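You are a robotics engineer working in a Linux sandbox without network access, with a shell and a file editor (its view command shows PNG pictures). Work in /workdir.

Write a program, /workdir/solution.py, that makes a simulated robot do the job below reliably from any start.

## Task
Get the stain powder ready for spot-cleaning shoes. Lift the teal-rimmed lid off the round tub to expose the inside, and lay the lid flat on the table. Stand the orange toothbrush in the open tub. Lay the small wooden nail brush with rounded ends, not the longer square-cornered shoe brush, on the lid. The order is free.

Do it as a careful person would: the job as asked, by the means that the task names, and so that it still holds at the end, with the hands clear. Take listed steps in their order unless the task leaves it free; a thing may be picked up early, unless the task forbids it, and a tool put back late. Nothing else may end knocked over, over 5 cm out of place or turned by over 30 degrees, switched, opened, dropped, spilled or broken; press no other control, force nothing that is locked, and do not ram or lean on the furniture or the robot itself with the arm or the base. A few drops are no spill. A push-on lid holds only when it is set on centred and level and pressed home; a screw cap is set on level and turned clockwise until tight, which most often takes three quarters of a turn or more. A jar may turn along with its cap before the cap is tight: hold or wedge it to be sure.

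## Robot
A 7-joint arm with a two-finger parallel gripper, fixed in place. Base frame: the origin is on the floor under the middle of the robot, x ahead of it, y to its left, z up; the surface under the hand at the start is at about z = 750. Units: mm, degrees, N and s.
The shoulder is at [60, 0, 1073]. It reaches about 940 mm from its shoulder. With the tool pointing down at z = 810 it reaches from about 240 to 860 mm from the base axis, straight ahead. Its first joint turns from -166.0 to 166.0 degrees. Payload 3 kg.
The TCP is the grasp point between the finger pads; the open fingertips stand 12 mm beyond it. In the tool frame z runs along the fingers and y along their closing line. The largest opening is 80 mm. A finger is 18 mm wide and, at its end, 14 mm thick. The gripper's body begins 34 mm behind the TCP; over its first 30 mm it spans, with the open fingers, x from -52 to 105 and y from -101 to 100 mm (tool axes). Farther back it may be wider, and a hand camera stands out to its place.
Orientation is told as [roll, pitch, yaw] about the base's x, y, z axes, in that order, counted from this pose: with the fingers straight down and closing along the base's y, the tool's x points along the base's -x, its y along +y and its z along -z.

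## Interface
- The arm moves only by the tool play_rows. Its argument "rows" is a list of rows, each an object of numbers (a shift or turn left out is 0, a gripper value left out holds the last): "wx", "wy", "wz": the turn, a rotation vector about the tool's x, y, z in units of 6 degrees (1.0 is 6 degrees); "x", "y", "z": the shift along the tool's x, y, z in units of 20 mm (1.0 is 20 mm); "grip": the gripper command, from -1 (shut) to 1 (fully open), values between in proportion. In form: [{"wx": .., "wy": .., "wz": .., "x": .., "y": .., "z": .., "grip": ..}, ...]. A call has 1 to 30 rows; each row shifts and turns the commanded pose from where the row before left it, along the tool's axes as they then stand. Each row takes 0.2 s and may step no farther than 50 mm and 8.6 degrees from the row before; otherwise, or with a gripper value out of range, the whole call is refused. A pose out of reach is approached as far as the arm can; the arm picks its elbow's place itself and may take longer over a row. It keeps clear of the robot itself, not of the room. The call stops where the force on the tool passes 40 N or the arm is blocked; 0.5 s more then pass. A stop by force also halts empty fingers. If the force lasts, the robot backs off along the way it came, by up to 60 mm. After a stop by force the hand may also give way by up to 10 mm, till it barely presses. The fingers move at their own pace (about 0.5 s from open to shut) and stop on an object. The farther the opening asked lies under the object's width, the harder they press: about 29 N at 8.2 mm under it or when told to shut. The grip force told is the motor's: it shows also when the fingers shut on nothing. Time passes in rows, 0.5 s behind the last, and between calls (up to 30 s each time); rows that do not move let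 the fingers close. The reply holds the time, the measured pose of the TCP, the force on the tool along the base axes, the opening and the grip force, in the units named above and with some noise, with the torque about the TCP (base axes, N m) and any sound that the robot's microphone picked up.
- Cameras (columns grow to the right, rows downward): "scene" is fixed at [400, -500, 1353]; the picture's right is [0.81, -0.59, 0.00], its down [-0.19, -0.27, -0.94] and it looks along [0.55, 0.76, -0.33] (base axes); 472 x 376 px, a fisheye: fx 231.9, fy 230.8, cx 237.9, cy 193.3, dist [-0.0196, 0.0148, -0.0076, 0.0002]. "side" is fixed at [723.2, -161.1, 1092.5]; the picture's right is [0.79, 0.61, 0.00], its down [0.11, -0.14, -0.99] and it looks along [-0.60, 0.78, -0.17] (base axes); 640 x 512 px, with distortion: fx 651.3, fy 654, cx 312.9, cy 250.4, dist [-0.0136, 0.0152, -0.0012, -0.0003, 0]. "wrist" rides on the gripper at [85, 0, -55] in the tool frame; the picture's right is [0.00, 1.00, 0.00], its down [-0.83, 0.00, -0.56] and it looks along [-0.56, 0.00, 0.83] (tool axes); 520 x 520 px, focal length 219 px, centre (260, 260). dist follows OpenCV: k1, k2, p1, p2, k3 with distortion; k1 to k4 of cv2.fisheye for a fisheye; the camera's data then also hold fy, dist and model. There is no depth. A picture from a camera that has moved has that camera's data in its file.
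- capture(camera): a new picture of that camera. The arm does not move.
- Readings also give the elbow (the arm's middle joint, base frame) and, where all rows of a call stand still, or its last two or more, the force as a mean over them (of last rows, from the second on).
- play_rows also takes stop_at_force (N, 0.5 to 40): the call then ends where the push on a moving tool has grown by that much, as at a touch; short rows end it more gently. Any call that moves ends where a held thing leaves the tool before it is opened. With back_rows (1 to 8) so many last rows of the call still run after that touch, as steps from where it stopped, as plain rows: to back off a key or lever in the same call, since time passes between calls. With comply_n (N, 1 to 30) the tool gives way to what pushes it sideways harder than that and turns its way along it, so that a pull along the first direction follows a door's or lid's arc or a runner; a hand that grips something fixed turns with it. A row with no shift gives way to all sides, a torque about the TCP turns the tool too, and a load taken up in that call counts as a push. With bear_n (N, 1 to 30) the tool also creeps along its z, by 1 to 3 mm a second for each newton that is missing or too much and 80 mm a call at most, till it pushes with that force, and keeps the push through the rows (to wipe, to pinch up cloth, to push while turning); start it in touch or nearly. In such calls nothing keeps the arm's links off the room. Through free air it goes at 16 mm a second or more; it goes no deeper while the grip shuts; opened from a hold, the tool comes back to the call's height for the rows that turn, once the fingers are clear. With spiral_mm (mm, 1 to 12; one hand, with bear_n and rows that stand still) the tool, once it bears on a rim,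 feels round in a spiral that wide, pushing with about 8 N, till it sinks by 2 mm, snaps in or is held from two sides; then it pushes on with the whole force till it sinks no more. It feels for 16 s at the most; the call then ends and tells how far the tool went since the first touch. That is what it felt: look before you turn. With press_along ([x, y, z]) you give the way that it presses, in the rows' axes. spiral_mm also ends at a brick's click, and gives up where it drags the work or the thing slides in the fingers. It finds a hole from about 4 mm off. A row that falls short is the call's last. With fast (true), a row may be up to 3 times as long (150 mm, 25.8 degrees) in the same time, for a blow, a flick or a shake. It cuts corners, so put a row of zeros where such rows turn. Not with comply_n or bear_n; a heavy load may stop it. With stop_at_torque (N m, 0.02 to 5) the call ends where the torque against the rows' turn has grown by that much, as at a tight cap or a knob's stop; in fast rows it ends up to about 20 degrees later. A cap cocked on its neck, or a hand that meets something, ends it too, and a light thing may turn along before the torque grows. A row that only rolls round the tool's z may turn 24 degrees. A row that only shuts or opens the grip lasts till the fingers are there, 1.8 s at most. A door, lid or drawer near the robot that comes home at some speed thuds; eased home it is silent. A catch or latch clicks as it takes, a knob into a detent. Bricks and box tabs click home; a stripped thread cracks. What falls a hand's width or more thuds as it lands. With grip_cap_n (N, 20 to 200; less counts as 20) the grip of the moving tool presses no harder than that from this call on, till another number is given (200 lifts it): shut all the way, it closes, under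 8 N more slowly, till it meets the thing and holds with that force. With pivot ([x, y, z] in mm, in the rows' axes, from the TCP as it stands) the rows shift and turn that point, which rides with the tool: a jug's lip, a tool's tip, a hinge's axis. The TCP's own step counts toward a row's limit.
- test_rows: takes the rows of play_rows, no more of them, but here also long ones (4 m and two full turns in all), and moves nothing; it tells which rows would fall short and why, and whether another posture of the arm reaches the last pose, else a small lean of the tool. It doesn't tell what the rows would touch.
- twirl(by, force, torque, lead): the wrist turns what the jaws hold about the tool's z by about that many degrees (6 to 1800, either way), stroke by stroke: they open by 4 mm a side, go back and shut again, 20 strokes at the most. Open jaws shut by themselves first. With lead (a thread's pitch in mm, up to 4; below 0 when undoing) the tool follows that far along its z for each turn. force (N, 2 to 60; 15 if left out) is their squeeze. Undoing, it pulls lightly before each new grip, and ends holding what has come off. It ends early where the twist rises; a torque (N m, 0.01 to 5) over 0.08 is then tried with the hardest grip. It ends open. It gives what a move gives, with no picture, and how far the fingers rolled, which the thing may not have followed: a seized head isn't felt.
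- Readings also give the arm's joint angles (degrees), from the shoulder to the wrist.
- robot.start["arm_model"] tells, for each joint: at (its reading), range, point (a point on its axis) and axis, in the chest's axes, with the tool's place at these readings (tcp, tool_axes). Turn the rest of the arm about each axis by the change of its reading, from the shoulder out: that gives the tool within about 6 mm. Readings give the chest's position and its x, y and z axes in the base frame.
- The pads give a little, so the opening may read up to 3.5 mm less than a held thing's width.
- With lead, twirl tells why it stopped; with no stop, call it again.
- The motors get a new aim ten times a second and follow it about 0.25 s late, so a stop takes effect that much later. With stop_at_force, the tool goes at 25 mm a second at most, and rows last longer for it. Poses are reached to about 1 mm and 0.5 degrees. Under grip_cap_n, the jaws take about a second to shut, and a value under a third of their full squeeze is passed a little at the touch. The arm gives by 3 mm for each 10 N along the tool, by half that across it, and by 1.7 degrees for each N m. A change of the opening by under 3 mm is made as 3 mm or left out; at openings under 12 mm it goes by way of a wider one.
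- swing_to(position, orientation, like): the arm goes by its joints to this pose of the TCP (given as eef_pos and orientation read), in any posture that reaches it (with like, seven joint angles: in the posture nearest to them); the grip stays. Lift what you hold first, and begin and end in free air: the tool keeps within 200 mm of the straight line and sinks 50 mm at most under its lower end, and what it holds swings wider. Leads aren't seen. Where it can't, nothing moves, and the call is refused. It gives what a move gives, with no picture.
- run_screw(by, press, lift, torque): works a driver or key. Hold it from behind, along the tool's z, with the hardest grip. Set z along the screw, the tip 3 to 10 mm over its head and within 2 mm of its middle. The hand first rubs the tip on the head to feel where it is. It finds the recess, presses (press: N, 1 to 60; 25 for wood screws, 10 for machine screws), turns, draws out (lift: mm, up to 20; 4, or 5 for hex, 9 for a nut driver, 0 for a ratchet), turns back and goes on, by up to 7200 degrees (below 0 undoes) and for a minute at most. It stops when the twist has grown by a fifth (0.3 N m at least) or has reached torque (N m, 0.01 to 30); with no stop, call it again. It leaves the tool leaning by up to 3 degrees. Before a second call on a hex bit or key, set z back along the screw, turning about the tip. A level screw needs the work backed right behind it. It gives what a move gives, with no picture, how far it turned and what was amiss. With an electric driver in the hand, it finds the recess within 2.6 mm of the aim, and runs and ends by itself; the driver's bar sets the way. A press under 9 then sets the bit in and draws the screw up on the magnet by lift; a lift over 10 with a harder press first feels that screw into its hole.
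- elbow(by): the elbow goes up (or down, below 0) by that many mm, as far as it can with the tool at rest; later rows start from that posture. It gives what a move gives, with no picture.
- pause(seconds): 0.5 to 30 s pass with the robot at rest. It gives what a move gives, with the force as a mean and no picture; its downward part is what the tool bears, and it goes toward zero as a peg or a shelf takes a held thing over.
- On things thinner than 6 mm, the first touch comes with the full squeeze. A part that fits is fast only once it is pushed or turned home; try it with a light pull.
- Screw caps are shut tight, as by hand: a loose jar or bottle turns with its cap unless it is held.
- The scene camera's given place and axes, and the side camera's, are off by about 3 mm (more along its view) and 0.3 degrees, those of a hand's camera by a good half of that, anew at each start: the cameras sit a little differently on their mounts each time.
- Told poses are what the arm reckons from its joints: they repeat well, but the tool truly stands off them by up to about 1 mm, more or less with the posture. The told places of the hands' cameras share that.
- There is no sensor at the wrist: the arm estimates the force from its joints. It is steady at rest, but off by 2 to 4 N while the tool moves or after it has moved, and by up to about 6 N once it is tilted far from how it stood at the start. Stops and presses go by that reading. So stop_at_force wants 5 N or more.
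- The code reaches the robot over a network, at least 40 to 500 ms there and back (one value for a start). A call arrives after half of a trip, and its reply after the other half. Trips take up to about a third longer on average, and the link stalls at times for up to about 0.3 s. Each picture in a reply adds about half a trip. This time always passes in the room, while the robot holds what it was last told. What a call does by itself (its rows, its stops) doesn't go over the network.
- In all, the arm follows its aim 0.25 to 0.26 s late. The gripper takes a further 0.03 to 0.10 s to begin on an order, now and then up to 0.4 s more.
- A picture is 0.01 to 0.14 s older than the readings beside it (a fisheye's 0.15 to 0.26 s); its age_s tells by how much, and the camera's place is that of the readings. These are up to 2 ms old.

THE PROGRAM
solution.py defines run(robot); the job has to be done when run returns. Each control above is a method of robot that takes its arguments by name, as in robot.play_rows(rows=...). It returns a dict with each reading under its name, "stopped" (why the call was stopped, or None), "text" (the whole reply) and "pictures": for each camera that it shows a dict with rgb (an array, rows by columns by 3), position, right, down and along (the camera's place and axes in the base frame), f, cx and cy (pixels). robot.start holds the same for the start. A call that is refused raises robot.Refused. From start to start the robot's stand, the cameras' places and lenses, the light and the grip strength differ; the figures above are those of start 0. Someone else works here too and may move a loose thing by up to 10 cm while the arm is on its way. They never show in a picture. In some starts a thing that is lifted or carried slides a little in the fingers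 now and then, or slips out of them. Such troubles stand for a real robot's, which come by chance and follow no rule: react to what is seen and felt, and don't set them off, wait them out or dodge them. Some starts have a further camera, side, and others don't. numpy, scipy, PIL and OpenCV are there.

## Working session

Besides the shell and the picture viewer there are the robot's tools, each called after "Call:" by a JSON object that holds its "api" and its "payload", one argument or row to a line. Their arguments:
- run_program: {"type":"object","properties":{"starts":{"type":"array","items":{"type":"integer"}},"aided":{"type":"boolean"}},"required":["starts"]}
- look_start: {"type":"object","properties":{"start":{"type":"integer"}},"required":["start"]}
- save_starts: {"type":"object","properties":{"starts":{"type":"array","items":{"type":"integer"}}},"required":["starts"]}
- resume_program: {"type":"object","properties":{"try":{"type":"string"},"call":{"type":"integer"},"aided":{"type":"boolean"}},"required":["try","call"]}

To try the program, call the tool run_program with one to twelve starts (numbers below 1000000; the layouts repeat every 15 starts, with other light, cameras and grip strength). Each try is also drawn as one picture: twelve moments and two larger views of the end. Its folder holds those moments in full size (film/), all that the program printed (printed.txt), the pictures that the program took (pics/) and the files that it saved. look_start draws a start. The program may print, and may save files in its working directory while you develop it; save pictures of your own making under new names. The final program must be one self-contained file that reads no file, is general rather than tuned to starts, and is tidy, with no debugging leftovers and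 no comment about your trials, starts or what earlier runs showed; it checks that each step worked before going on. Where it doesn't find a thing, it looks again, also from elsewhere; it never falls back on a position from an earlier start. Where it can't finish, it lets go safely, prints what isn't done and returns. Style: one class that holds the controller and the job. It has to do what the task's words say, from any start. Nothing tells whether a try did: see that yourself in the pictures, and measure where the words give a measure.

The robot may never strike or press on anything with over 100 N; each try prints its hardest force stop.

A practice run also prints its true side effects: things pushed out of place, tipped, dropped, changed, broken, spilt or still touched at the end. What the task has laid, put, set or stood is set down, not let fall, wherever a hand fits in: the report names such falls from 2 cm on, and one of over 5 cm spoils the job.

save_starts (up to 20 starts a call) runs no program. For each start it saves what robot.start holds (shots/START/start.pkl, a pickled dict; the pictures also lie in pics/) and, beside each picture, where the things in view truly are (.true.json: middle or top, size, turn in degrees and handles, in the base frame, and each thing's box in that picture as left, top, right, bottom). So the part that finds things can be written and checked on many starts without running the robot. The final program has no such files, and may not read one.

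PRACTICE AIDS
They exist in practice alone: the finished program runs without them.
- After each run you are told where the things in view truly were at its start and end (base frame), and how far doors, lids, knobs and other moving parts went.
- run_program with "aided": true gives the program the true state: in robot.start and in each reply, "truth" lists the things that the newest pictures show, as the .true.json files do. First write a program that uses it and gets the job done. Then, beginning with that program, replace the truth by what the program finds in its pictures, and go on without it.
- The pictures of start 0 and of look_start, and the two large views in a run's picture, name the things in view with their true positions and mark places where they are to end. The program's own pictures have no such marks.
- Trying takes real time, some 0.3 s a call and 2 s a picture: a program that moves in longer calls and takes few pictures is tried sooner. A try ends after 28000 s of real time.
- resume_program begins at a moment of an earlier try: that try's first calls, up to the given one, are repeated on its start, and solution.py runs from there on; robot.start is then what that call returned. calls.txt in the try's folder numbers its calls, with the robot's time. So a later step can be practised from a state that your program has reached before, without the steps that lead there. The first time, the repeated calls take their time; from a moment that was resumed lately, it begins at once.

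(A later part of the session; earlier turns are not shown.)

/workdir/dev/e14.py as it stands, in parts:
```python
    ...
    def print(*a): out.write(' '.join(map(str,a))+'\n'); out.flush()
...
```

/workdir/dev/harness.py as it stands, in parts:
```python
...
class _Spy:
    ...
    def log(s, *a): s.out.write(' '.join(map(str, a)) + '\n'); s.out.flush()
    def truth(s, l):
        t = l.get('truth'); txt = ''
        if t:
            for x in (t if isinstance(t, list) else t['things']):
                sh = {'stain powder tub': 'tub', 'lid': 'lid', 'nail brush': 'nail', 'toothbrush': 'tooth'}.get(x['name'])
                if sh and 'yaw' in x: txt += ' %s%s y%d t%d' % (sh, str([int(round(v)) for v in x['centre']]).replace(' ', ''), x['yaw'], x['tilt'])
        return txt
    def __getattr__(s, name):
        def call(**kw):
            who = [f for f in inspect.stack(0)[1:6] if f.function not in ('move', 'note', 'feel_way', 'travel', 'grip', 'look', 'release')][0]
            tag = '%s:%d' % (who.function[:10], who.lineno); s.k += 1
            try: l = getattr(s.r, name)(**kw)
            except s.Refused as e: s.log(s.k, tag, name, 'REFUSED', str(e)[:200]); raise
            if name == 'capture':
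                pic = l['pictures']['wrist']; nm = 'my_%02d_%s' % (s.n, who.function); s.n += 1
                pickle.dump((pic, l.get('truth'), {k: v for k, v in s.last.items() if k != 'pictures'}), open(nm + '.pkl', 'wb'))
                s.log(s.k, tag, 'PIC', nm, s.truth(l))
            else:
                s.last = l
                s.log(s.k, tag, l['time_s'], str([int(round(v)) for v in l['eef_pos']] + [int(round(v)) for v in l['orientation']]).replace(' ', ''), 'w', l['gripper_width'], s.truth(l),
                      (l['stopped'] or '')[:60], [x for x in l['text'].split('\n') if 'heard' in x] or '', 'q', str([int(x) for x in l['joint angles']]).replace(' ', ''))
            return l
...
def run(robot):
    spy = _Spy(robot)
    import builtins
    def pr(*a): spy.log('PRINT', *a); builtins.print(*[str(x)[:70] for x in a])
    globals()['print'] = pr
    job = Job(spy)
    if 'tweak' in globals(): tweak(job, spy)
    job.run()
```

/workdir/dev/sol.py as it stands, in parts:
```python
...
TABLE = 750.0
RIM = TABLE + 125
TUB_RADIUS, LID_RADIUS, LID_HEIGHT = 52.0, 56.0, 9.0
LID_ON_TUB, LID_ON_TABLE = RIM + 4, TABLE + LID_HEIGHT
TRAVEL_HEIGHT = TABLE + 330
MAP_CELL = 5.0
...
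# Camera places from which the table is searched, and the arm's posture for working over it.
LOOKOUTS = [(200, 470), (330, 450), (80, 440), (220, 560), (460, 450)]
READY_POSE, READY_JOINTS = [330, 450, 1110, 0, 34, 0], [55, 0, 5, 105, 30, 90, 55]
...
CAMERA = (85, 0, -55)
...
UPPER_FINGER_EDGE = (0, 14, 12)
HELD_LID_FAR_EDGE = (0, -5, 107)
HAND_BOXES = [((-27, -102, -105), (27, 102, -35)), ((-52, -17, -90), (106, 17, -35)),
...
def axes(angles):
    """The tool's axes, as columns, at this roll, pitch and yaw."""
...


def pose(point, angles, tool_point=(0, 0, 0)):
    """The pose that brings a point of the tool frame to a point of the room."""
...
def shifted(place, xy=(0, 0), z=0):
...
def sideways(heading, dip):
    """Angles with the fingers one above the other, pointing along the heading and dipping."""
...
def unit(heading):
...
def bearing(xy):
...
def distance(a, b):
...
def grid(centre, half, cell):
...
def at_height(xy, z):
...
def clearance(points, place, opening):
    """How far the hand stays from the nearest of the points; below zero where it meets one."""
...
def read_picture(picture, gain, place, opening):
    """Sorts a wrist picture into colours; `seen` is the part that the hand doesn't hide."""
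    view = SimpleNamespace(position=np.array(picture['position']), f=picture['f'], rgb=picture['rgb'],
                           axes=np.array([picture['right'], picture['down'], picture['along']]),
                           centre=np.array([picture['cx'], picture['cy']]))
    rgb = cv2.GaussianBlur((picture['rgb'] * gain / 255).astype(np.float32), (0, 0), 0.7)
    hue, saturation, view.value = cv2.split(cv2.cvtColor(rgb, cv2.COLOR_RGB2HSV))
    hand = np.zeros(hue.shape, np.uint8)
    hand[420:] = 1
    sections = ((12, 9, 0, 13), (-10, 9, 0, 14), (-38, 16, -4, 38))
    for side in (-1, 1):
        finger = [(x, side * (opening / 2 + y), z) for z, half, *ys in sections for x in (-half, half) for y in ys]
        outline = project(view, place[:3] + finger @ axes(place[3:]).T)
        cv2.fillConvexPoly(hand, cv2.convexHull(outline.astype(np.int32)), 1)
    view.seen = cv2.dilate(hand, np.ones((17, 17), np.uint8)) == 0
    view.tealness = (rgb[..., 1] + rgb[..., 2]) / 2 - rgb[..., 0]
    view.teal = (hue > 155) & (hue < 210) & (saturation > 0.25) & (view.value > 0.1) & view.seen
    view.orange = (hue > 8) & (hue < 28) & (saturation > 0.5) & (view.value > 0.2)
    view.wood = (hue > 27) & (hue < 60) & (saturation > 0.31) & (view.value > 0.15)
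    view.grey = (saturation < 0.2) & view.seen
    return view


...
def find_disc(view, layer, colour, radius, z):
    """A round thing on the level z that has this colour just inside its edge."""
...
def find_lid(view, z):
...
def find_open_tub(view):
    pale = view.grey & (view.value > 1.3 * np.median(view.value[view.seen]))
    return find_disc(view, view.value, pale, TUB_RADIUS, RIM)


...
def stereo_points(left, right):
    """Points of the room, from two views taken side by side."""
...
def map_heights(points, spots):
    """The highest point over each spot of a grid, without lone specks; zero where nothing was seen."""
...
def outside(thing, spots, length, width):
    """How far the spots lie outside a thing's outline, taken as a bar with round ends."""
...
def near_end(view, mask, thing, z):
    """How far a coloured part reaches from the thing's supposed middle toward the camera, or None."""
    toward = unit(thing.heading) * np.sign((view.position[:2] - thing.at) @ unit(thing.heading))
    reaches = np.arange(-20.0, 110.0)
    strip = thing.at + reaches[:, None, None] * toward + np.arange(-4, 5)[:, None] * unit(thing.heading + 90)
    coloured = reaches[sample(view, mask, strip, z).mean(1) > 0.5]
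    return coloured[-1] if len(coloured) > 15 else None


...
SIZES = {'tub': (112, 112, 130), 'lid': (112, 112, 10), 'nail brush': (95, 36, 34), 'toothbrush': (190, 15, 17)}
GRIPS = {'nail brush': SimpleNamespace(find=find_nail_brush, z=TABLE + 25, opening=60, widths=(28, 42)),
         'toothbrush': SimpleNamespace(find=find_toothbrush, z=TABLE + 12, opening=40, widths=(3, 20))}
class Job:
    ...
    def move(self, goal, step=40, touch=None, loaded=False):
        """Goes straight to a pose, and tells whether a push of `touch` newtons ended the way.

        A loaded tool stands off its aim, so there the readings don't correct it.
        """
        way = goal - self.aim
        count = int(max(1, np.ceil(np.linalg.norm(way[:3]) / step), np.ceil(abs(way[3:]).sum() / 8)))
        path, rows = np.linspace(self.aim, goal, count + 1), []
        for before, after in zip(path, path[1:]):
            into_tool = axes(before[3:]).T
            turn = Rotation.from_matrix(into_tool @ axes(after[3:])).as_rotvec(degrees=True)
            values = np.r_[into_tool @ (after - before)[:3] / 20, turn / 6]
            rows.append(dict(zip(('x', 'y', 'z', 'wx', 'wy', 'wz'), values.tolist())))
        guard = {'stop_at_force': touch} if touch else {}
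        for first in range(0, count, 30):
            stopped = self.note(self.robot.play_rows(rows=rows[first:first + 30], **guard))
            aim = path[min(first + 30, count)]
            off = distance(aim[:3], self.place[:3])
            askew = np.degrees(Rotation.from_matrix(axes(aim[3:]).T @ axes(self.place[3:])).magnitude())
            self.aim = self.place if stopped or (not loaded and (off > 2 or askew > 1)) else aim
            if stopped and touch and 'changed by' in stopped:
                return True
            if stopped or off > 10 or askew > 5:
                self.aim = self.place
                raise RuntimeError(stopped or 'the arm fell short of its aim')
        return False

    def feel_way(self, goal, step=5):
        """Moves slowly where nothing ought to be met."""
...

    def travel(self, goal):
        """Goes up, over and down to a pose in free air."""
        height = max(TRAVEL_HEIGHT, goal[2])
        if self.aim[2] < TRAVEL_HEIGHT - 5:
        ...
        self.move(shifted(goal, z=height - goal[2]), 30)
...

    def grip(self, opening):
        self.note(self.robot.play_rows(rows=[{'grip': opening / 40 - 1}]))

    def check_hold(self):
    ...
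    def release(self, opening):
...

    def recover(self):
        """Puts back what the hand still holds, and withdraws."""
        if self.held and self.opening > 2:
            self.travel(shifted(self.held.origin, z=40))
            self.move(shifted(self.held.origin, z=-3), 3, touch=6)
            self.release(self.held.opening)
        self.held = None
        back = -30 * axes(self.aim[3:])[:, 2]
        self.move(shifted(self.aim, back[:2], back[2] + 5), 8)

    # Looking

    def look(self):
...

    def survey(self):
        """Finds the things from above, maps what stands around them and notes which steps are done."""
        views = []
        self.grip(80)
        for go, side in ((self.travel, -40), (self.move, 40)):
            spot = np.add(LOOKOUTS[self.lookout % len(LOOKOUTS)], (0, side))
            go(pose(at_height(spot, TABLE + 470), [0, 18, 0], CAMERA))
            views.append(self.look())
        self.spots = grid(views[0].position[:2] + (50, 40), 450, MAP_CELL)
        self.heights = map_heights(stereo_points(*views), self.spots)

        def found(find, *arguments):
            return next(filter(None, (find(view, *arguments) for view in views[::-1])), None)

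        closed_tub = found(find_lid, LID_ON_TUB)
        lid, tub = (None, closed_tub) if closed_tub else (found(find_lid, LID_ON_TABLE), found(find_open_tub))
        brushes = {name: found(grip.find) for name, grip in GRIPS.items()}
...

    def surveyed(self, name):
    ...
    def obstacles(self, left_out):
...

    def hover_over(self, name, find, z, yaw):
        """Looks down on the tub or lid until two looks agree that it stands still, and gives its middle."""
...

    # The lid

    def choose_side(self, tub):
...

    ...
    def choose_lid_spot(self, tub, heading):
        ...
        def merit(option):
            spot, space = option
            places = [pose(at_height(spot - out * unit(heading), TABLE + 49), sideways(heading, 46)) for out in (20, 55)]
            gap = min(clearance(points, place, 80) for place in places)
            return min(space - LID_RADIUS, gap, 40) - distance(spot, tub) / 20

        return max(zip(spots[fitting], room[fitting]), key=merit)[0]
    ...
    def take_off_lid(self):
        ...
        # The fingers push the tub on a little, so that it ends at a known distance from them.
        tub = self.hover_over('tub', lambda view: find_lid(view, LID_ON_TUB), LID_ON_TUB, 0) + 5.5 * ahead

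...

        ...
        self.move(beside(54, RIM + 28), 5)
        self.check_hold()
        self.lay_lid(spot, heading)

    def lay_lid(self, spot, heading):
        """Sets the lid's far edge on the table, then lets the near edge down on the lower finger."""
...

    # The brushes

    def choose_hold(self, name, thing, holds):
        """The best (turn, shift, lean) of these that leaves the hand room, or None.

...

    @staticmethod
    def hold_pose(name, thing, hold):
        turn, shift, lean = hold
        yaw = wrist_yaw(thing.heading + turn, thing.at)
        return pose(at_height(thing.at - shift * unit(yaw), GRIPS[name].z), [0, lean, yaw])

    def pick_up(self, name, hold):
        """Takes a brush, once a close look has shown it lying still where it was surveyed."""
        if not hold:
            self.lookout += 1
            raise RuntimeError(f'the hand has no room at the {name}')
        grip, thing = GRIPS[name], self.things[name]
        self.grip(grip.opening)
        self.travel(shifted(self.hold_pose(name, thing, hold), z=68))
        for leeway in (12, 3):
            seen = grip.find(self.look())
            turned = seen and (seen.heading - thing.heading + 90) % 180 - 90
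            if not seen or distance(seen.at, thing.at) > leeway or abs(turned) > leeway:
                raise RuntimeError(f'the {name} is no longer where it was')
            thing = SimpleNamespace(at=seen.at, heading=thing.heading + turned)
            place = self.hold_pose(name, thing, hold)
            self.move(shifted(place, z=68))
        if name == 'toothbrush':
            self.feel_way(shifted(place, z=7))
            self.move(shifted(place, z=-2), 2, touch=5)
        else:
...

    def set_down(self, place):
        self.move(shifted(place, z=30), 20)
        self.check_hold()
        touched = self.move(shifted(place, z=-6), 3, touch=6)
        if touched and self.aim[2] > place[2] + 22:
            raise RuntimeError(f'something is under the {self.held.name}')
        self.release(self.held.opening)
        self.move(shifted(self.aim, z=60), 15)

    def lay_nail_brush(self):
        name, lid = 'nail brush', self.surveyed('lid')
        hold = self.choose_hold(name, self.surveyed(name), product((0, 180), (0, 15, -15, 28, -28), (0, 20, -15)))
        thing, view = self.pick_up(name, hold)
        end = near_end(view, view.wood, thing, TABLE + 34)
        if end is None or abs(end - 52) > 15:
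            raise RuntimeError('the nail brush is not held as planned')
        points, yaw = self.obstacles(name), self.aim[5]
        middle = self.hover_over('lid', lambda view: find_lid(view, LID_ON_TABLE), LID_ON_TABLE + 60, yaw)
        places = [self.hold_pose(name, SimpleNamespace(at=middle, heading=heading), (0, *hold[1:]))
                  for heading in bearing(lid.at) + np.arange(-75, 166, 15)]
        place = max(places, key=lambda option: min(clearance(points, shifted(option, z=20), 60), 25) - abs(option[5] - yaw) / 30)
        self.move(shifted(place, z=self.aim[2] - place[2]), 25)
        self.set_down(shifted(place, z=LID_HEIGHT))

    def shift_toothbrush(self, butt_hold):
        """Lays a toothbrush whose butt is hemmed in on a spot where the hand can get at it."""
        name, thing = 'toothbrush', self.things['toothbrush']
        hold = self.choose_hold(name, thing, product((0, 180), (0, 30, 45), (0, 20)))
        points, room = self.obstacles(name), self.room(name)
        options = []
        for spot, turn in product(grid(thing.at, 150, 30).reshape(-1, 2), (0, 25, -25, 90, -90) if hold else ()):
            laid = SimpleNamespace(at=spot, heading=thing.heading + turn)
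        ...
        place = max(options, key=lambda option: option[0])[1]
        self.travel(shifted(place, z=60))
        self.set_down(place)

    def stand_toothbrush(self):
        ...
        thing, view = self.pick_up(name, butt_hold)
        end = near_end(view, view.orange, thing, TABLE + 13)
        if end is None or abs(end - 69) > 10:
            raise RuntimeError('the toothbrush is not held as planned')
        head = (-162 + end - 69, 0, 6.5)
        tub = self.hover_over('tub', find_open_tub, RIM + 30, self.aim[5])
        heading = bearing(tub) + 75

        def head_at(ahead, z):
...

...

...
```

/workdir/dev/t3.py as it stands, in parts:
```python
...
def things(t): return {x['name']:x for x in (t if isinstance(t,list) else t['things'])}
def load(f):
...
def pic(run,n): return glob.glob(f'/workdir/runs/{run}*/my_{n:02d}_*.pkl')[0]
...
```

View /tmp/m.png

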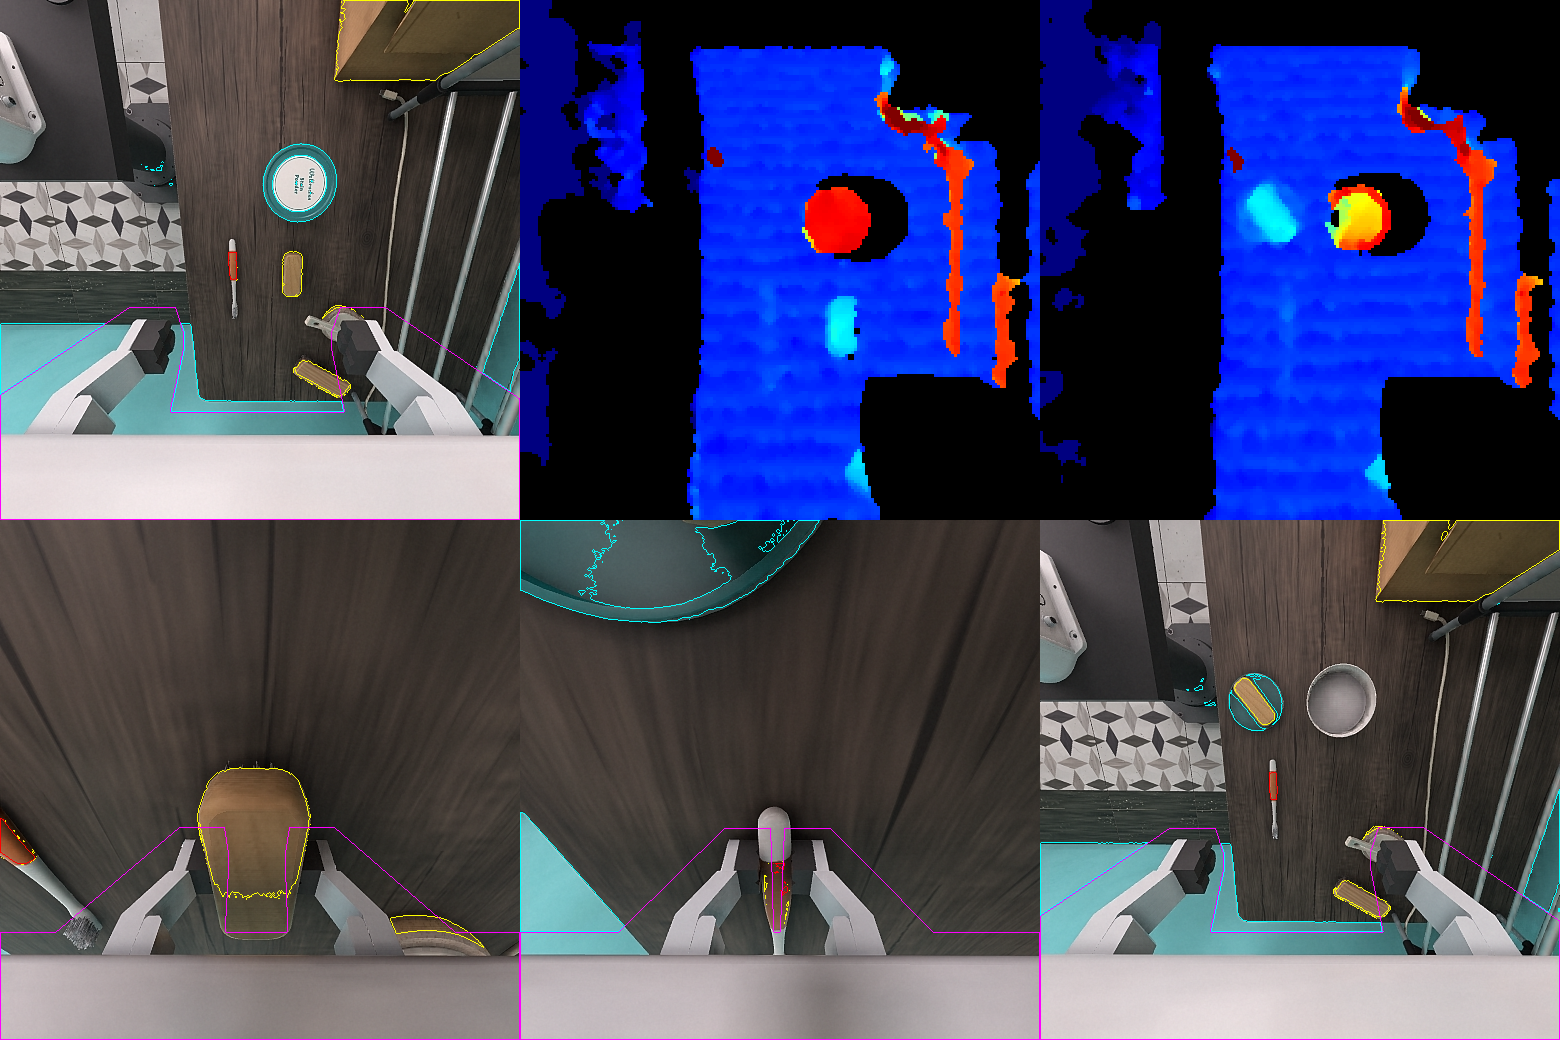

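```bash
cd /workdir; cat > /tmp/ed.py <<'E'
import re
s=open('dev/sol.py').read()
def rep(a,b,n=1):
    global s
    assert s.count(a)==n,(s.count(a),a)
    s=s.replace(a,b)
def between(a,b,new):
    global s
    i=s.index(a); j=s.index(b,i); s=s[:i]+new+s[j:]
rep("LOOKOUTS = [(200, 470), (330, 450), (80, 440), (220, 560), (460, 450)]","LOOKOUTS = [(160, 470), (300, 450), (40, 430), (180, 550), (430, 450)]")
rep("HELD_LID_FAR_EDGE =","LOWER_OPEN_FINGERTIP = (0, -54, 12)\nHELD_LID_FAR_EDGE =")
rep("    view.grey = (saturation < 0.2) & view.seen\n","    view.pale = (saturation < 0.2) & (view.value > 1.3 * np.median(view.value[view.seen]))\n    view.grey = (saturation < 0.2) & view.seen\n")
rep("""    pale = view.grey & (view.value > 1.3 * np.median(view.value[view.seen]))
    return find_disc(view, view.value, pale, TUB_RADIUS, RIM)""","""    return find_disc(view, view.value, view.pale & view.seen, TUB_RADIUS, RIM)""")
rep("if len(coloured) > 15 else None","if len(coloured) > 8 else None")
rep("if stopped and touch and 'changed by' in stopped:","if stopped and touch and 'force' in stopped:")
between("    def travel(self","    def grip(self",'''    def travel(self, goal, height=TRAVEL_HEIGHT):
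        """Goes up, over and down to a pose in free air."""
        if self.aim[2] < height - 5:
            self.move(shifted(self.aim, z=height - self.aim[2]), 25)
        if goal[2] < height - 5:
            self.move(shifted(goal, z=height - goal[2]), 30)
        self.move(goal, 25)

    def carry(self, goal):
        """Takes a brush low over the table, and round the near side of the tub, not over it."""
        height = TRAVEL_HEIGHT if 'toothbrush' in self.done else TABLE + 115
        start, tub = self.aim[:2], self.things['tub'].at
        way = goal[:2] - start
        share = (tub - start) @ way / max(way @ way, 1)
        near_side = unit(bearing(way) + 90) * -np.sign(unit(bearing(way) + 90) @ tub)
        if 0 < share < 1 and -130 < (start - tub) @ near_side < 130:
            angles = self.aim[3:] + share * (goal - self.aim)[3:]
            self.travel(pose(at_height(tub + 150 * near_side, height), angles), height)
        self.travel(goal, height)

''')
between("    def recover(self","    # Looking",'''    def recover(self):
        """Puts back what the hand still holds, and withdraws."""
        if self.held and self.opening > 2:
            origin = self.held.origin
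            self.travel(shifted(origin, z=40), max(self.aim[2], origin[2] + 160))
            self.move(shifted(origin, z=1), 3, touch=6)
            self.release(self.held.opening)
        self.held = None
        back = -30 * axes(self.aim[3:])[:, 2]
        self.move(shifted(self.aim, back[:2], back[2] + 5), 8)

''')
between("        views = []\n        self.grip(80)","        def found(",'''        views = []
        if self.held:
            self.recover()
        self.grip(80)
        for side in (-45, 5, 40):
            spot = np.add(LOOKOUTS[self.lookout % len(LOOKOUTS)], (0, side))
            self.travel(pose(at_height(spot, TABLE + 470), [0, 8, 0], CAMERA))
            views.append(self.look())
        self.spots = grid(views[1].position[:2] + (120, 0), 450, MAP_CELL)
        # False matches seldom agree between two baselines.
        narrow, wide = (map_heights(stereo_points(views[0], view), self.spots) for view in views[1:])
        self.heights = np.minimum(wide, ndimage.grey_dilation(narrow, 3) + 8)

''')
between("    def hover_over(self","    # The lid\n",'''    def watch(self, name, find, pose_over):
        """Looks down on the tub or lid until it is seen twice in one place, and gives its middle."""
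        at, rise = self.things[name].at, 0
        for _ in range(5):
            thing = find(self.look())
            if thing and distance(thing.at, at) < 8:
                return thing.at
            at, rise = (thing.at, rise) if thing else (at, min(rise + 70, 140))
            self.move(shifted(pose_over(at), z=rise), 25)
        raise RuntimeError(f'the {name} is no longer where it was')

    def watch_tub(self, find, yaw, height):
        def over(at):
            return pose(at_height(at - 20 * unit(yaw), RIM + 215), [0, 0, yaw], CAMERA)

        self.travel(over(self.things['tub'].at), height)
        return self.watch('tub', find, over)

''')
rep('''            places = [pose(at_height(spot - out * unit(heading), TABLE + 49), sideways(heading, 46)) for out in (20, 55)]
            gap = min(clearance(points, place, 80) for place in places)
            return min(space - LID_RADIUS, gap, 40) - distance(spot, tub) / 20
''','''            gaps = [clearance(points, place, 80) for place in self.letting_down(spot, heading)]
            gaps += [outside(self.things[name], spot, *SIZES[name][:2]) - 130 for name in GRIPS if name in self.things]
            return min(space - LID_RADIUS, *gaps, 45) - distance(spot, tub) / 10
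''')
rep("tub = self.hover_over('tub', lambda view: find_lid(view, LID_ON_TUB), LID_ON_TUB, 0) + 5.5 * ahead",
    "tub = self.watch_tub(lambda view: find_lid(view, LID_ON_TUB), 0, RIM + 160) + 5.5 * ahead")
between("    def lay_lid(self","    # The brushes",'''    @staticmethod
    def letting_down(spot, heading):
        """Poses of the open hand that bring the lid's near edge to the table and tip it off the finger."""
        return [pose(at_height(spot - out * unit(heading), TABLE + 3), sideways(heading, dip), LOWER_OPEN_FINGERTIP)
                for out, dip in ((60, 46), (72, 68), (100, 68))]

    def lay_lid(self, spot, heading):
        """Sets the lid's far edge on the table, then lets the near edge down on the lower finger."""
        def leaning(slope, z):
            place = pose(at_height(spot + 49 * unit(heading), z), sideways(heading, slope), HELD_LID_FAR_EDGE)
            return np.r_[place[:3], sideways(heading, min(slope, 46))]

        self.move(leaning(0, RIM + 23), 25)
        self.move(leaning(72, TABLE + 10), 15)
        self.check_hold()
        # Swinging round the far edge's place rights a lid that has sagged in the fingers.
        for slope in (63, 54, 46):
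            self.move(leaning(slope, TABLE + 1), 4, touch=8)
        self.release(80)
        for place in self.letting_down(spot, heading):
            self.move(place, 4)

''')
rep('''            self.feel_way(shifted(place, z=7))
            self.move(shifted(place, z=-2), 2, touch=5)''','''            self.feel_way(shifted(place, z=5))
            self.move(shifted(place, z=-2), 1, touch=5)''')
between("    def set_down(self","    def shift_toothbrush",'''    def set_down(self, place):
        self.move(shifted(place, z=25), 20)
        self.check_hold()
        if self.move(place, 2.5, touch=6) and self.aim[2] > place[2] + 22:
            raise RuntimeError(f'something is under the {self.held.name}')
        self.release(self.held.opening)
        self.move(shifted(self.aim, z=60), 15)

    def lay_nail_brush(self):
        name, lid = 'nail brush', self.surveyed('lid')
        self.surveyed('tub')
        hold = self.choose_hold(name, self.surveyed(name), product((0, 180), (0, 15, -15, 28, -28), (0, 20, -15)))
        points = self.obstacles(name)

        def over(at, heading):
            return shifted(self.hold_pose(name, SimpleNamespace(at=at, heading=heading), (0, *hold[1:])), z=90)

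        def merit(heading):
            place = shifted(over(lid.at, heading), z=-80)
            return min(clearance(points, place, 60), 25) - abs(place[5] - self.aim[5]) / 30

        thing, view = self.pick_up(name, hold)
        end = near_end(view, view.wood, thing, TABLE + 34)
        if end is None or abs(end - 52) > 15:
            raise RuntimeError('the nail brush is not held as planned')
        heading = max(bearing(lid.at) + np.arange(-75, 166, 15), key=merit)
        self.carry(over(lid.at, heading))
        middle = self.watch('lid', lambda view: find_lid(view, LID_ON_TABLE), lambda at: over(at, heading))
        self.set_down(shifted(over(middle, heading), z=-88))

''')
rep('''        self.travel(shifted(place, z=60))
        self.set_down(place)''','''        self.carry(shifted(place, z=60))
        self.set_down(shifted(place, z=self.held.origin[2] + 1 - place[2]))''')
rep('''        end = near_end(view, view.orange, thing, TABLE + 13)
        if end is None or abs(end - 69) > 10:''','''        end = near_end(view, view.pale, thing, TABLE + 10)
        if end is None or abs(end - 95) > 10:''')
rep("head = (-162 + end - 69, 0, 6.5)","head = (-162 + end - 95, 0, 6.5)")
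rep("tub = self.hover_over('tub', find_open_tub, RIM + 30, self.aim[5])","tub = self.watch_tub(find_open_tub, self.aim[5], RIM + 45)")
rep("""        self.check_hold()
        self.feel_way(head_at(0, RIM - 40), 8)""","""        self.check_hold()
        self.look()
        self.feel_way(head_at(0, RIM - 40), 8)""")
open('dev/sol.py','w').write(s)
h=open('dev/harness.py').read()
h=h.replace("""        return txt
""","""                j = s.__dict__.get('job')
                if sh and j and j.held and j.held.name == x['name'] and 'eef_pos' in l:
                    R = axes(l['orientation']); c = (np.array(x['centre']) - l['eef_pos']) @ R
                    txt += ' HELD' + str([int(round(v)) for v in c]).replace(' ', '')
        return txt
""").replace("    if 'tweak'","    spy.job = job\n    if 'tweak'").replace("'look', 'release')","'look', 'release', 'carry')")
open('dev/harness.py','w').write(h)
E
python /tmp/ed.py; cat dev/sol.py dev/harness.py > solution.py; cat > dev/lg.py <<'E'
import sys,re,glob
run=sys.argv[1]; keep=sys.argv[2].split(',') if len(sys.argv)>2 else ['tub','tooth','nail','lid']; pat=sys.argv[3] if len(sys.argv)>3 else '.'
for f in sorted(glob.glob(f'/workdir/runs/{run}/log.txt')):
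    print('==',f.split('/')[-2])
    for l in open(f):
        if not re.search(pat,l): continue
        l=l.rstrip()
        if 'q' not in keep: l=re.sub(r' q \[.*','',l)
        for n in ('tub','tooth','nail','lid'):
            if n not in keep: l=re.sub(r' %s\[[^]]*\] y-?\d+ t\d+'%n,'',l)
        l=l.replace('stopped in row','STOP').replace('the force on the tool ','')
        print(re.sub(' +',' ',l)[:170])
E
cat > /tmp/a.py <<'E'
import sys; sys.path.insert(0,'/workdir/dev')
from t3 import *
L=lambda n: load(pic('032',n))
for n in (18,26,31):
    v,T=L(n); t=T['toothbrush']; th=SimpleNamespace(at=np.array(t['centre'][:2]),heading=t['yaw'])
    print(n,near_end(v,v.pale,th,TABLE+10))
for f in sorted(glob.glob('runs/024*/my_*nover*.pkl')):
    v,T=load(f); l=find_lid(v,759); print(f,l and l.at-T['lid']['centre'][:2])
E
python /tmp/a.py
```

```text
18 99.0
26 100.0
31 101.0
runs/024_start10/my_13_nover_wrist.pkl [-0.7 -1.6]
runs/024_start11/my_19_nover_wrist.pkl [-1.9  3.5]
runs/024_start13/my_13_nover_wrist.pkl [-2.7 -1.5]
runs/024_start14/my_14_nover_wrist.pkl [-3.3  2.4]
runs/024_start15/my_15_nover_wrist.pkl [-0.4  2. ]
runs/024_start8/my_13_nover_wrist.pkl [-5.3  1.7]
runs/024_start9/my_13_nover_wrist.pkl [2.2 0.3]
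```

Call:
{"api": "run_program", "payload": {
  "starts": [2,3,11,15],
  "aided": true
}}

```text
start 2: the program ran to its end; ended at 299 s after 218 calls; force stops 1, the hardest at 40 N; side effects: none; picture: runs/033_start2/film.png
truly, at the start (base frame, mm): stain powder tub middle [130.0, 570.0, 813.0], turned 0.0 degrees; toothbrush middle [330.0, 450.0, 758.0], turned 0.0 degrees; nail brush middle [310.0, 580.0, 767.0], turned 0.0 degrees; lid middle [130.0, 570.0, 874.0], turned 0.0 degrees; front box flap middle [-235.0, 630.0, 954.0], turned to 0.1 degrees (shut -245.0, open 0.0)
truly, at the end (base frame, mm): stain powder tub middle [121.0, 574.0, 813.0], turned 0.0 degrees; toothbrush middle [90.0, 586.0, 848.0], turned -26.0 degrees; nail brush middle [24.0, 450.0, 776.0], turned 12.0 degrees; lid middle [25.0, 449.0, 755.0], turned 0.0 degrees; front box flap middle [-235.0, 630.0, 954.0], turned to 0.1 degrees (shut -245.0, open 0.0)
truly, parts that move: front box flap turns from -245 (shut) to 0 (open) degrees: 0.1 at the start, 0.1 to 0.1 on the way, 0.1 at the end; scrubber handle turns from 0 (shut) to 80 (open) degrees: 14.9 at the start, 14.9 to 14.9 on the way, 14.9 at the end; right box flap turns from -255 (shut) to 0 (open) degrees: 0.1 at the start, 0.1 to 0.1 on the way, 0.1 at the end
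Trouble: the nail brush is not in sight
Trouble: the tub is not in sight
Trouble: the toothbrush is not held as planned
Trouble: the fingers missed the toothbrush
Trouble: stopped in row 6: the held thing left the tool; the commanded
Done: the lid lies on the table.
Done: the nail brush lies on the lid.
Done: the toothbrush stands in the tub.

start 3: the program ran to its end; ended at 441 s after 292 calls; force stops 0; side effects: none; picture: runs/033_start3/film.png
truly, at the start (base frame, mm): stain powder tub middle [180.0, 570.0, 813.0], turned 0.0 degrees; toothbrush middle [380.0, 450.0, 758.0], turned 0.0 degrees; nail brush middle [360.0, 580.0, 767.0], turned 0.0 degrees; lid middle [180.0, 570.0, 874.0], turned 0.0 degrees
truly, at the end (base frame, mm): stain powder tub middle [176.0, 571.0, 813.0], turned 1.0 degrees; toothbrush middle [148.0, 589.0, 848.0], turned -31.0 degrees; nail brush middle [391.0, 507.0, 767.0], turned 30.0 degrees; lid middle [100.0, 431.0, 755.0], turned 1.0 degrees; scrubber handle middle [471.0, 661.0, 803.0], turned to 14.9 degrees (shut 0.0, open 80.0); shoe rack middle [381.0, 896.0, 1148.0], turned 0.0 degrees; black boot middle [513.0, 895.0, 1296.0], turned 93.0 degrees
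truly, parts that move: scrubber handle turns from 0 (shut) to 80 (open) degrees: 14.9 at the start, 14.9 to 14.9 on the way, 14.9 at the end; right box flap turns from -255 (shut) to 0 (open) degrees: 0.1 at the start, 0.1 to 0.1 on the way, 0.1 at the end; front box flap turns from -245 (shut) to 0 (open) degrees: 0.1 at the start, 0.1 to 0.1 on the way, 0.1 at the end
Trouble: stopped in row 3: the held thing left the tool; the commanded
Trouble: stopped in row 6: the held thing left the tool; the commanded
Trouble: the lid is no longer where it was
Trouble: the nail brush is no longer where it was
Trouble: the lid is no longer where it was
Trouble: the lid is no longer where it was
Trouble: the lid is no longer where it was
Trouble: the hand has no room at the toothbrush
Done: the lid lies on the table.
NOT done: it is not seen that the nail brush lies on the lid.
Done: the toothbrush stands in the tub.

start 11: the program ran to its end; ended at 175 s after 107 calls; force stops 0; side effects: none; picture: runs/033_start11/film.png
truly, at the start (base frame, mm): stain powder tub middle [130.0, 570.0, 813.0], turned 0.0 degrees; toothbrush middle [330.0, 450.0, 758.0], turned 0.0 degrees; nail brush middle [310.0, 580.0, 767.0], turned 0.0 degrees; lid middle [130.0, 570.0, 874.0], turned 0.0 degrees; front box flap middle [-235.0, 630.0, 954.0], turned to 0.1 degrees (shut -245.0, open 0.0)
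truly, at the end (base frame, mm): stain powder tub middle [124.0, 573.0, 813.0], turned 0.0 degrees; toothbrush middle [95.0, 592.0, 849.0], turned -31.0 degrees; nail brush middle [38.0, 448.0, 776.0], turned 10.0 degrees; lid middle [39.0, 445.0, 755.0], turned 0.0 degrees; shoe rack middle [331.0, 896.0, 1148.0], turned 0.0 degrees; scrubber handle middle [421.0, 661.0, 803.0], turned to 14.9 degrees (shut 0.0, open 80.0); black trainer middle [253.0, 924.0, 1282.0], turned 0.0 degrees
truly, parts that move: front box flap turns from -245 (shut) to 0 (open) degrees: 0.1 at the start, 0.1 to 0.1 on the way, 0.1 at the end; scrubber handle turns from 0 (shut) to 80 (open) degrees: 14.9 at the start, 14.9 to 14.9 on the way, 14.9 at the end; right box flap turns from -255 (shut) to 0 (open) degrees: 0.1 at the start, 0.1 to 0.1 on the way, 0.1 at the end
Done: the lid lies on the table.
Done: the nail brush lies on the lid.
Done: the toothbrush stands in the tub.

start 15: the program ran to its end; ended at 240 s after 141 calls; force stops 0; side effects: none; picture: runs/033_start15/film.png
truly, at the start (base frame, mm): stain powder tub middle [180.0, 570.0, 813.0], turned 0.0 degrees; toothbrush middle [380.0, 450.0, 758.0], turned 0.0 degrees; nail brush middle [360.0, 580.0, 767.0], turned 0.0 degrees; lid middle [180.0, 570.0, 874.0], turned 0.0 degrees
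truly, at the end (base frame, mm): stain powder tub middle [164.0, 564.0, 813.0], turned -7.0 degrees; toothbrush middle [137.0, 582.0, 848.0], turned -32.0 degrees; nail brush middle [68.0, 443.0, 776.0], turned 5.0 degrees; lid middle [69.0, 442.0, 755.0], turned 0.0 degrees; shoe rack middle [381.0, 896.0, 1148.0], turned 0.0 degrees; black trainer middle [303.0, 924.0, 1282.0], turned 0.0 degrees; scrubber handle middle [471.0, 661.0, 803.0], turned to 14.9 degrees (shut 0.0, open 80.0)
truly, parts that move: scrubber handle turns from 0 (shut) to 80 (open) degrees: 14.9 at the start, 14.9 to 14.9 on the way, 14.9 at the end; right box flap turns from -255 (shut) to 0 (open) degrees: 0.1 at the start, 0.1 to 0.1 on the way, 0.1 at the end; front box flap turns from -245 (shut) to 0 (open) degrees: 0.1 at the start, 0.1 to 0.1 on the way, 0.1 at the end
Trouble: the nail brush is no longer where it was
Trouble: stopped in row 3: the held thing left the tool; the commanded
Done: the lid lies on the table.
Done: the nail brush lies on the lid.
Done: the toothbrush stands in the tub.
```

```bash
cd /workdir; python dev/lg.py 033_start2 tooth 'HELD|PRINT|STOP|stopped|heard|PIC my_.._(pick|stand)' | grep -v 'nail\|lay_lid\|take_off\|pinch' | tail -42;  python dev/lg.py '033_start*' lid 'lay_lid'| cut -c1-100
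```

```text
108 recover:399 150.3 [259,448,763,0,0,0] w 39.9 tooth[268,451,758] y1 t0 HELD[-9,2,5] 
121 pick_up:629 PIC my_26_pick_up tooth[268,451,758] y1 t0
123 pick_up:629 PIC my_27_pick_up tooth[268,451,758] y1 t0
126 pick_up:638 175.7 [263,451,763,0,0,1] w 39.9 tooth[268,451,758] y1 t0 STOP 7: changed by as much a 
127 pick_up:641 176.5 [263,451,762,0,0,1] w 38.6 tooth[268,453,758] y1 t0 STOP 1: passed its limit at 
128 pick_up:644 177.3 [263,451,762,0,0,1] w 38.6 tooth[268,453,758] y1 t0 HELD[-5,2,4] 
PRINT Trouble: the fingers missed the toothbrush
141 pick_up:629 PIC my_31_pick_up tooth[268,453,758] y1 t0
143 pick_up:629 PIC my_32_pick_up tooth[268,453,758] y1 t0
146 pick_up:638 203.3 [264,452,762,0,0,1] w 39.6 tooth[268,453,758] y1 t0 STOP 7: changed by as much a 
148 pick_up:646 PIC my_33_pick_up tooth[268,453,758] y1 t1
149 pick_up:647 205.8 [264,451,792,0,0,1] w 12.7 tooth[267,452,788] y1 t3 HELD[-3,1,4] 
150 shift_toot:697 207.0 [264,451,866,0,0,1] w 11.3 tooth[268,452,861] y1 t3 HELD[-4,1,4] 
151 shift_toot:697 208.1 [291,421,865,0,0,1] w 11.3 tooth[295,421,860] y1 t3 HELD[-4,0,5] 
152 shift_toot:697 209.1 [291,420,822,0,0,1] w 11.3 tooth[295,421,818] y1 t3 HELD[-4,1,4] 
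153 set_down:652 210.2 [291,420,789,0,0,1] w 11.3 tooth[295,421,784] y1 t3 HELD[-4,1,5] 
154 set_down:654 212.9 [291,420,764,0,0,1] w 11.3 tooth[295,421,759] y1 t3 HELD[-4,1,5] 
155 set_down:656 213.9 [291,420,764,0,0,1] w 40.5 tooth[295,421,758] y1 t0 HELD[-4,1,6] 
168 pick_up:629 PIC my_37_pick_up tooth[295,421,758] y1 t0
170 pick_up:629 PIC my_38_pick_up tooth[295,421,758] y1 t0
173 pick_up:638 239.8 [224,420,763,0,0,1] w 40.0 tooth[295,421,758] y1 t0 STOP 7: changed by as much a 
175 pick_up:646 PIC my_39_pick_up tooth[295,421,759] y0 t7
176 pick_up:647 242.3 [224,420,793,0,0,1] w 13.4 tooth[295,420,789] y0 t7 HELD[-71,0,4] 
177 watch_tub:479 243.9 [224,420,906,0,0,1] w 0.0 tooth[275,425,759] y-2 t1 HELD[-50,4,147] STOP 6: the held thing left the tool; the commande 
PRINT Trouble: STOP 6: the held thing left the tool; the commanded pose is now the measured one
190 pick_up:629 PIC my_43_pick_up tooth[275,425,758] y-2 t0
192 pick_up:629 PIC my_44_pick_up tooth[275,425,758] y-2 t0
195 pick_up:638 267.4 [205,428,762,0,0,-3] w 39.8 tooth[275,425,758] y-2 t0 STOP 7: changed by as much a 
197 pick_up:646 PIC my_45_pick_up tooth[275,424,759] y-3 t3
198 pick_up:647 269.9 [204,427,792,0,0,-3] w 13.4 tooth[274,424,788] y-3 t3 HELD[-70,1,4] 
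199 watch_tub:479 271.8 [204,427,920,0,0,-3] w 13.4 tooth[274,425,917] y-2 t3 HELD[-70,1,3] 
200 watch_tub:479 274.0 [180,567,1035,0,0,-3] w 13.4 tooth[250,564,1032] y-2 t3 HELD[-70,0,3] 
202 stand_toot:718 277.9 [94,583,1059,0,78,-26] w 13.4 tooth[104,579,990] y-25 t78 HELD[-70,1,4] 
203 stand_toot:720 PIC my_47_stand_toothbrush tooth[104,579,990] y-25 t78
204 stand_toot:721 281.5 [94,583,989,0,78,-26] w 13.4 tooth[104,579,920] y-25 t78 HELD[-70,1,4] 
205 stand_toot:722 283.1 [79,591,939,0,78,-26] w 13.4 tooth[89,587,870] y-25 t78 HELD[-70,1,4] 
206 stand_toot:723 285.7 [79,591,918,0,78,-26] w 13.4 tooth[90,586,848] y-26 t77 HELD[-71,0,3] STOP 9: changed by as much a 
207 stand_toot:724 286.5 [79,592,919,0,78,-26] w 13.4 tooth[90,587,849] y-26 t77 HELD[-71,1,3] 
208 stand_toot:725 287.6 [78,591,919,0,78,-26] w 19.5 tooth[90,586,848] y-26 t77 HELD[-72,1,3] 
209 stand_toot:726 288.6 [78,591,919,0,78,-26] w 59.5 tooth[90,586,848] y-26 t77 HELD[-72,1,3] 
PRINT Done: the lid lies on the table.
PRINT Done: the toothbrush stands in the tub.
== 033_start11
32 lay_lid:588 52.2 [94,425,902,90,0,67] w 9.1 lid[47,442,902] y0 t1 HELD[3,0,50] 
33 lay_lid:589 54.2 [22,456,863,44,0,67] w 9.1 lid[-11,466,827] y9 t47 HELD[4,-1,50] 
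34 lay_lid:593 56.2 [36,450,848,44,0,67] w 9.1 lid[4,460,812] y9 t47 HELD[4,-1,50] 
35 lay_lid:593 58.1 [50,445,840,44,0,67] w 9.1 lid[17,454,804] y9 t47 HELD[4,-1,50] 
36 lay_lid:593 59.7 [61,440,831,44,0,67] w 9.1 lid[28,450,795] y9 t47 HELD[4,-1,50] 
37 lay_lid:594 61.5 [60,440,831,44,0,67] w 79.7 lid[38,446,781] y3 t28 HELD[3,-18,52] 
38 lay_lid:596 64.2 [68,437,799,44,0,67] w 79.7 lid[39,445,764] y0 t10 
39 lay_lid:596 65.8 [65,439,785,22,0,67] w 79.7 lid[39,445,755] y0 t0 
40 lay_lid:596 68.0 [91,427,784,22,0,67] w 79.7 lid[39,445,755] y0 t0 
== 033_start15
32 lay_lid:588 53.1 [124,422,902,90,0,67] w 8.6 lid[77,440,901] y0 t1 HELD[2,-1,51] 
33 lay_lid:589 55.2 [51,453,862,44,0,67] w 8.6 lid[18,464,825] y9 t47 HELD[3,0,51] 
34 lay_lid:593 57.2 [66,447,848,44,0,67] w 8.5 lid[33,458,810] y9 t47 HELD[2,-1,51] 
35 lay_lid:593 59.0 [80,441,840,44,0,67] w 8.5 lid[46,452,802] y9 t47 HELD[3,-1,52] 
36 lay_lid:593 60.8 [91,436,831,44,0,67] w 8.6 lid[57,447,794] y9 t47 HELD[3,-1,51] 
37 lay_lid:594 62.3 [91,437,831,44,0,67] w 79.8 lid[68,443,780] y3 t28 HELD[3,-18,53] 
38 lay_lid:596 65.0 [98,433,798,44,0,67] w 79.8 lid[69,443,764] y1 t9 
39 lay_lid:596 66.6 [95,435,784,22,0,67] w 79.8 lid[69,442,755] y0 t0 
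40 lay_lid:596 69.1 [120,423,784,22,0,67] w 79.8 lid[69,442,755] y0 t0 
== 033_start2
32 lay_lid:588 45.7 [77,424,903,90,0,67] w 8.5 lid[31,445,901] y0 t1 HELD[-2,-2,50] 
33 lay_lid:589 47.5 [4,454,862,44,0,67] w 8.5 lid[-27,470,825] y9 t47 HELD[-2,-1,51] 
34 lay_lid:593 49.4 [19,448,848,44,0,67] w 8.5 lid[-12,464,811] y9 t47 HELD[-2,-1,50] 
35 lay_lid:593 51.0 [32,443,840,44,0,67] w 8.5 lid[1,459,803] y9 t47 HELD[-2,-1,51] 
36 lay_lid:593 52.5 [44,439,831,44,0,67] w 8.5 lid[12,454,794] y9 t47 HELD[-2,-1,51] 
37 lay_lid:594 53.7 [44,438,831,44,0,67] w 79.9 lid[23,450,781] y3 t28 HELD[-2,-18,53] 
38 lay_lid:596 56.1 [50,435,799,44,0,67] w 79.9 lid[25,449,764] y0 t10 
39 lay_lid:596 57.6 [48,437,784,22,0,67] w 79.9 lid[25,449,755] y0 t0 
40 lay_lid:596 59.6 [73,425,784,22,0,67] w 79.9 lid[25,449,755] y0 t0 
== 033_start3
32 lay_lid:588 51.5 [155,408,902,90,0,67] w 8.7 lid[107,428,900] y0 t2 HELD[0,-2,52] 
33 lay_lid:589 53.5 [82,439,863,44,0,67] w 8.7 lid[50,451,825] y10 t49 HELD[1,-2,51] 
34 lay_lid:593 55.5 [96,432,848,44,0,67] w 8.7 lid[64,445,810] y10 t49 HELD[1,-2,51] 
35 lay_lid:593 57.3 [110,427,840,44,0,67] w 8.7 lid[78,440,802] y10 t49 HELD[0,-2,51] 
36 lay_lid:593 58.9 [121,423,831,44,0,67] w 8.7 lid[88,436,794] y10 t47 HELD[0,-1,51] 
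37 lay_lid:594 60.3 [121,423,831,44,0,67] w 80.2 lid[98,432,781] y4 t28 HELD[0,-17,53] 
38 lay_lid:596 62.9 [127,420,799,44,0,67] w 80.2 lid[99,431,764] y1 t10 
39 lay_lid:596 64.6 [124,421,785,22,0,67] w 80.2 lid[100,431,755] y1 t0 
40 lay_lid:596 67.0 [150,409,784,22,0,67] w 80.2 lid[100,431,755] y1 t0 
```

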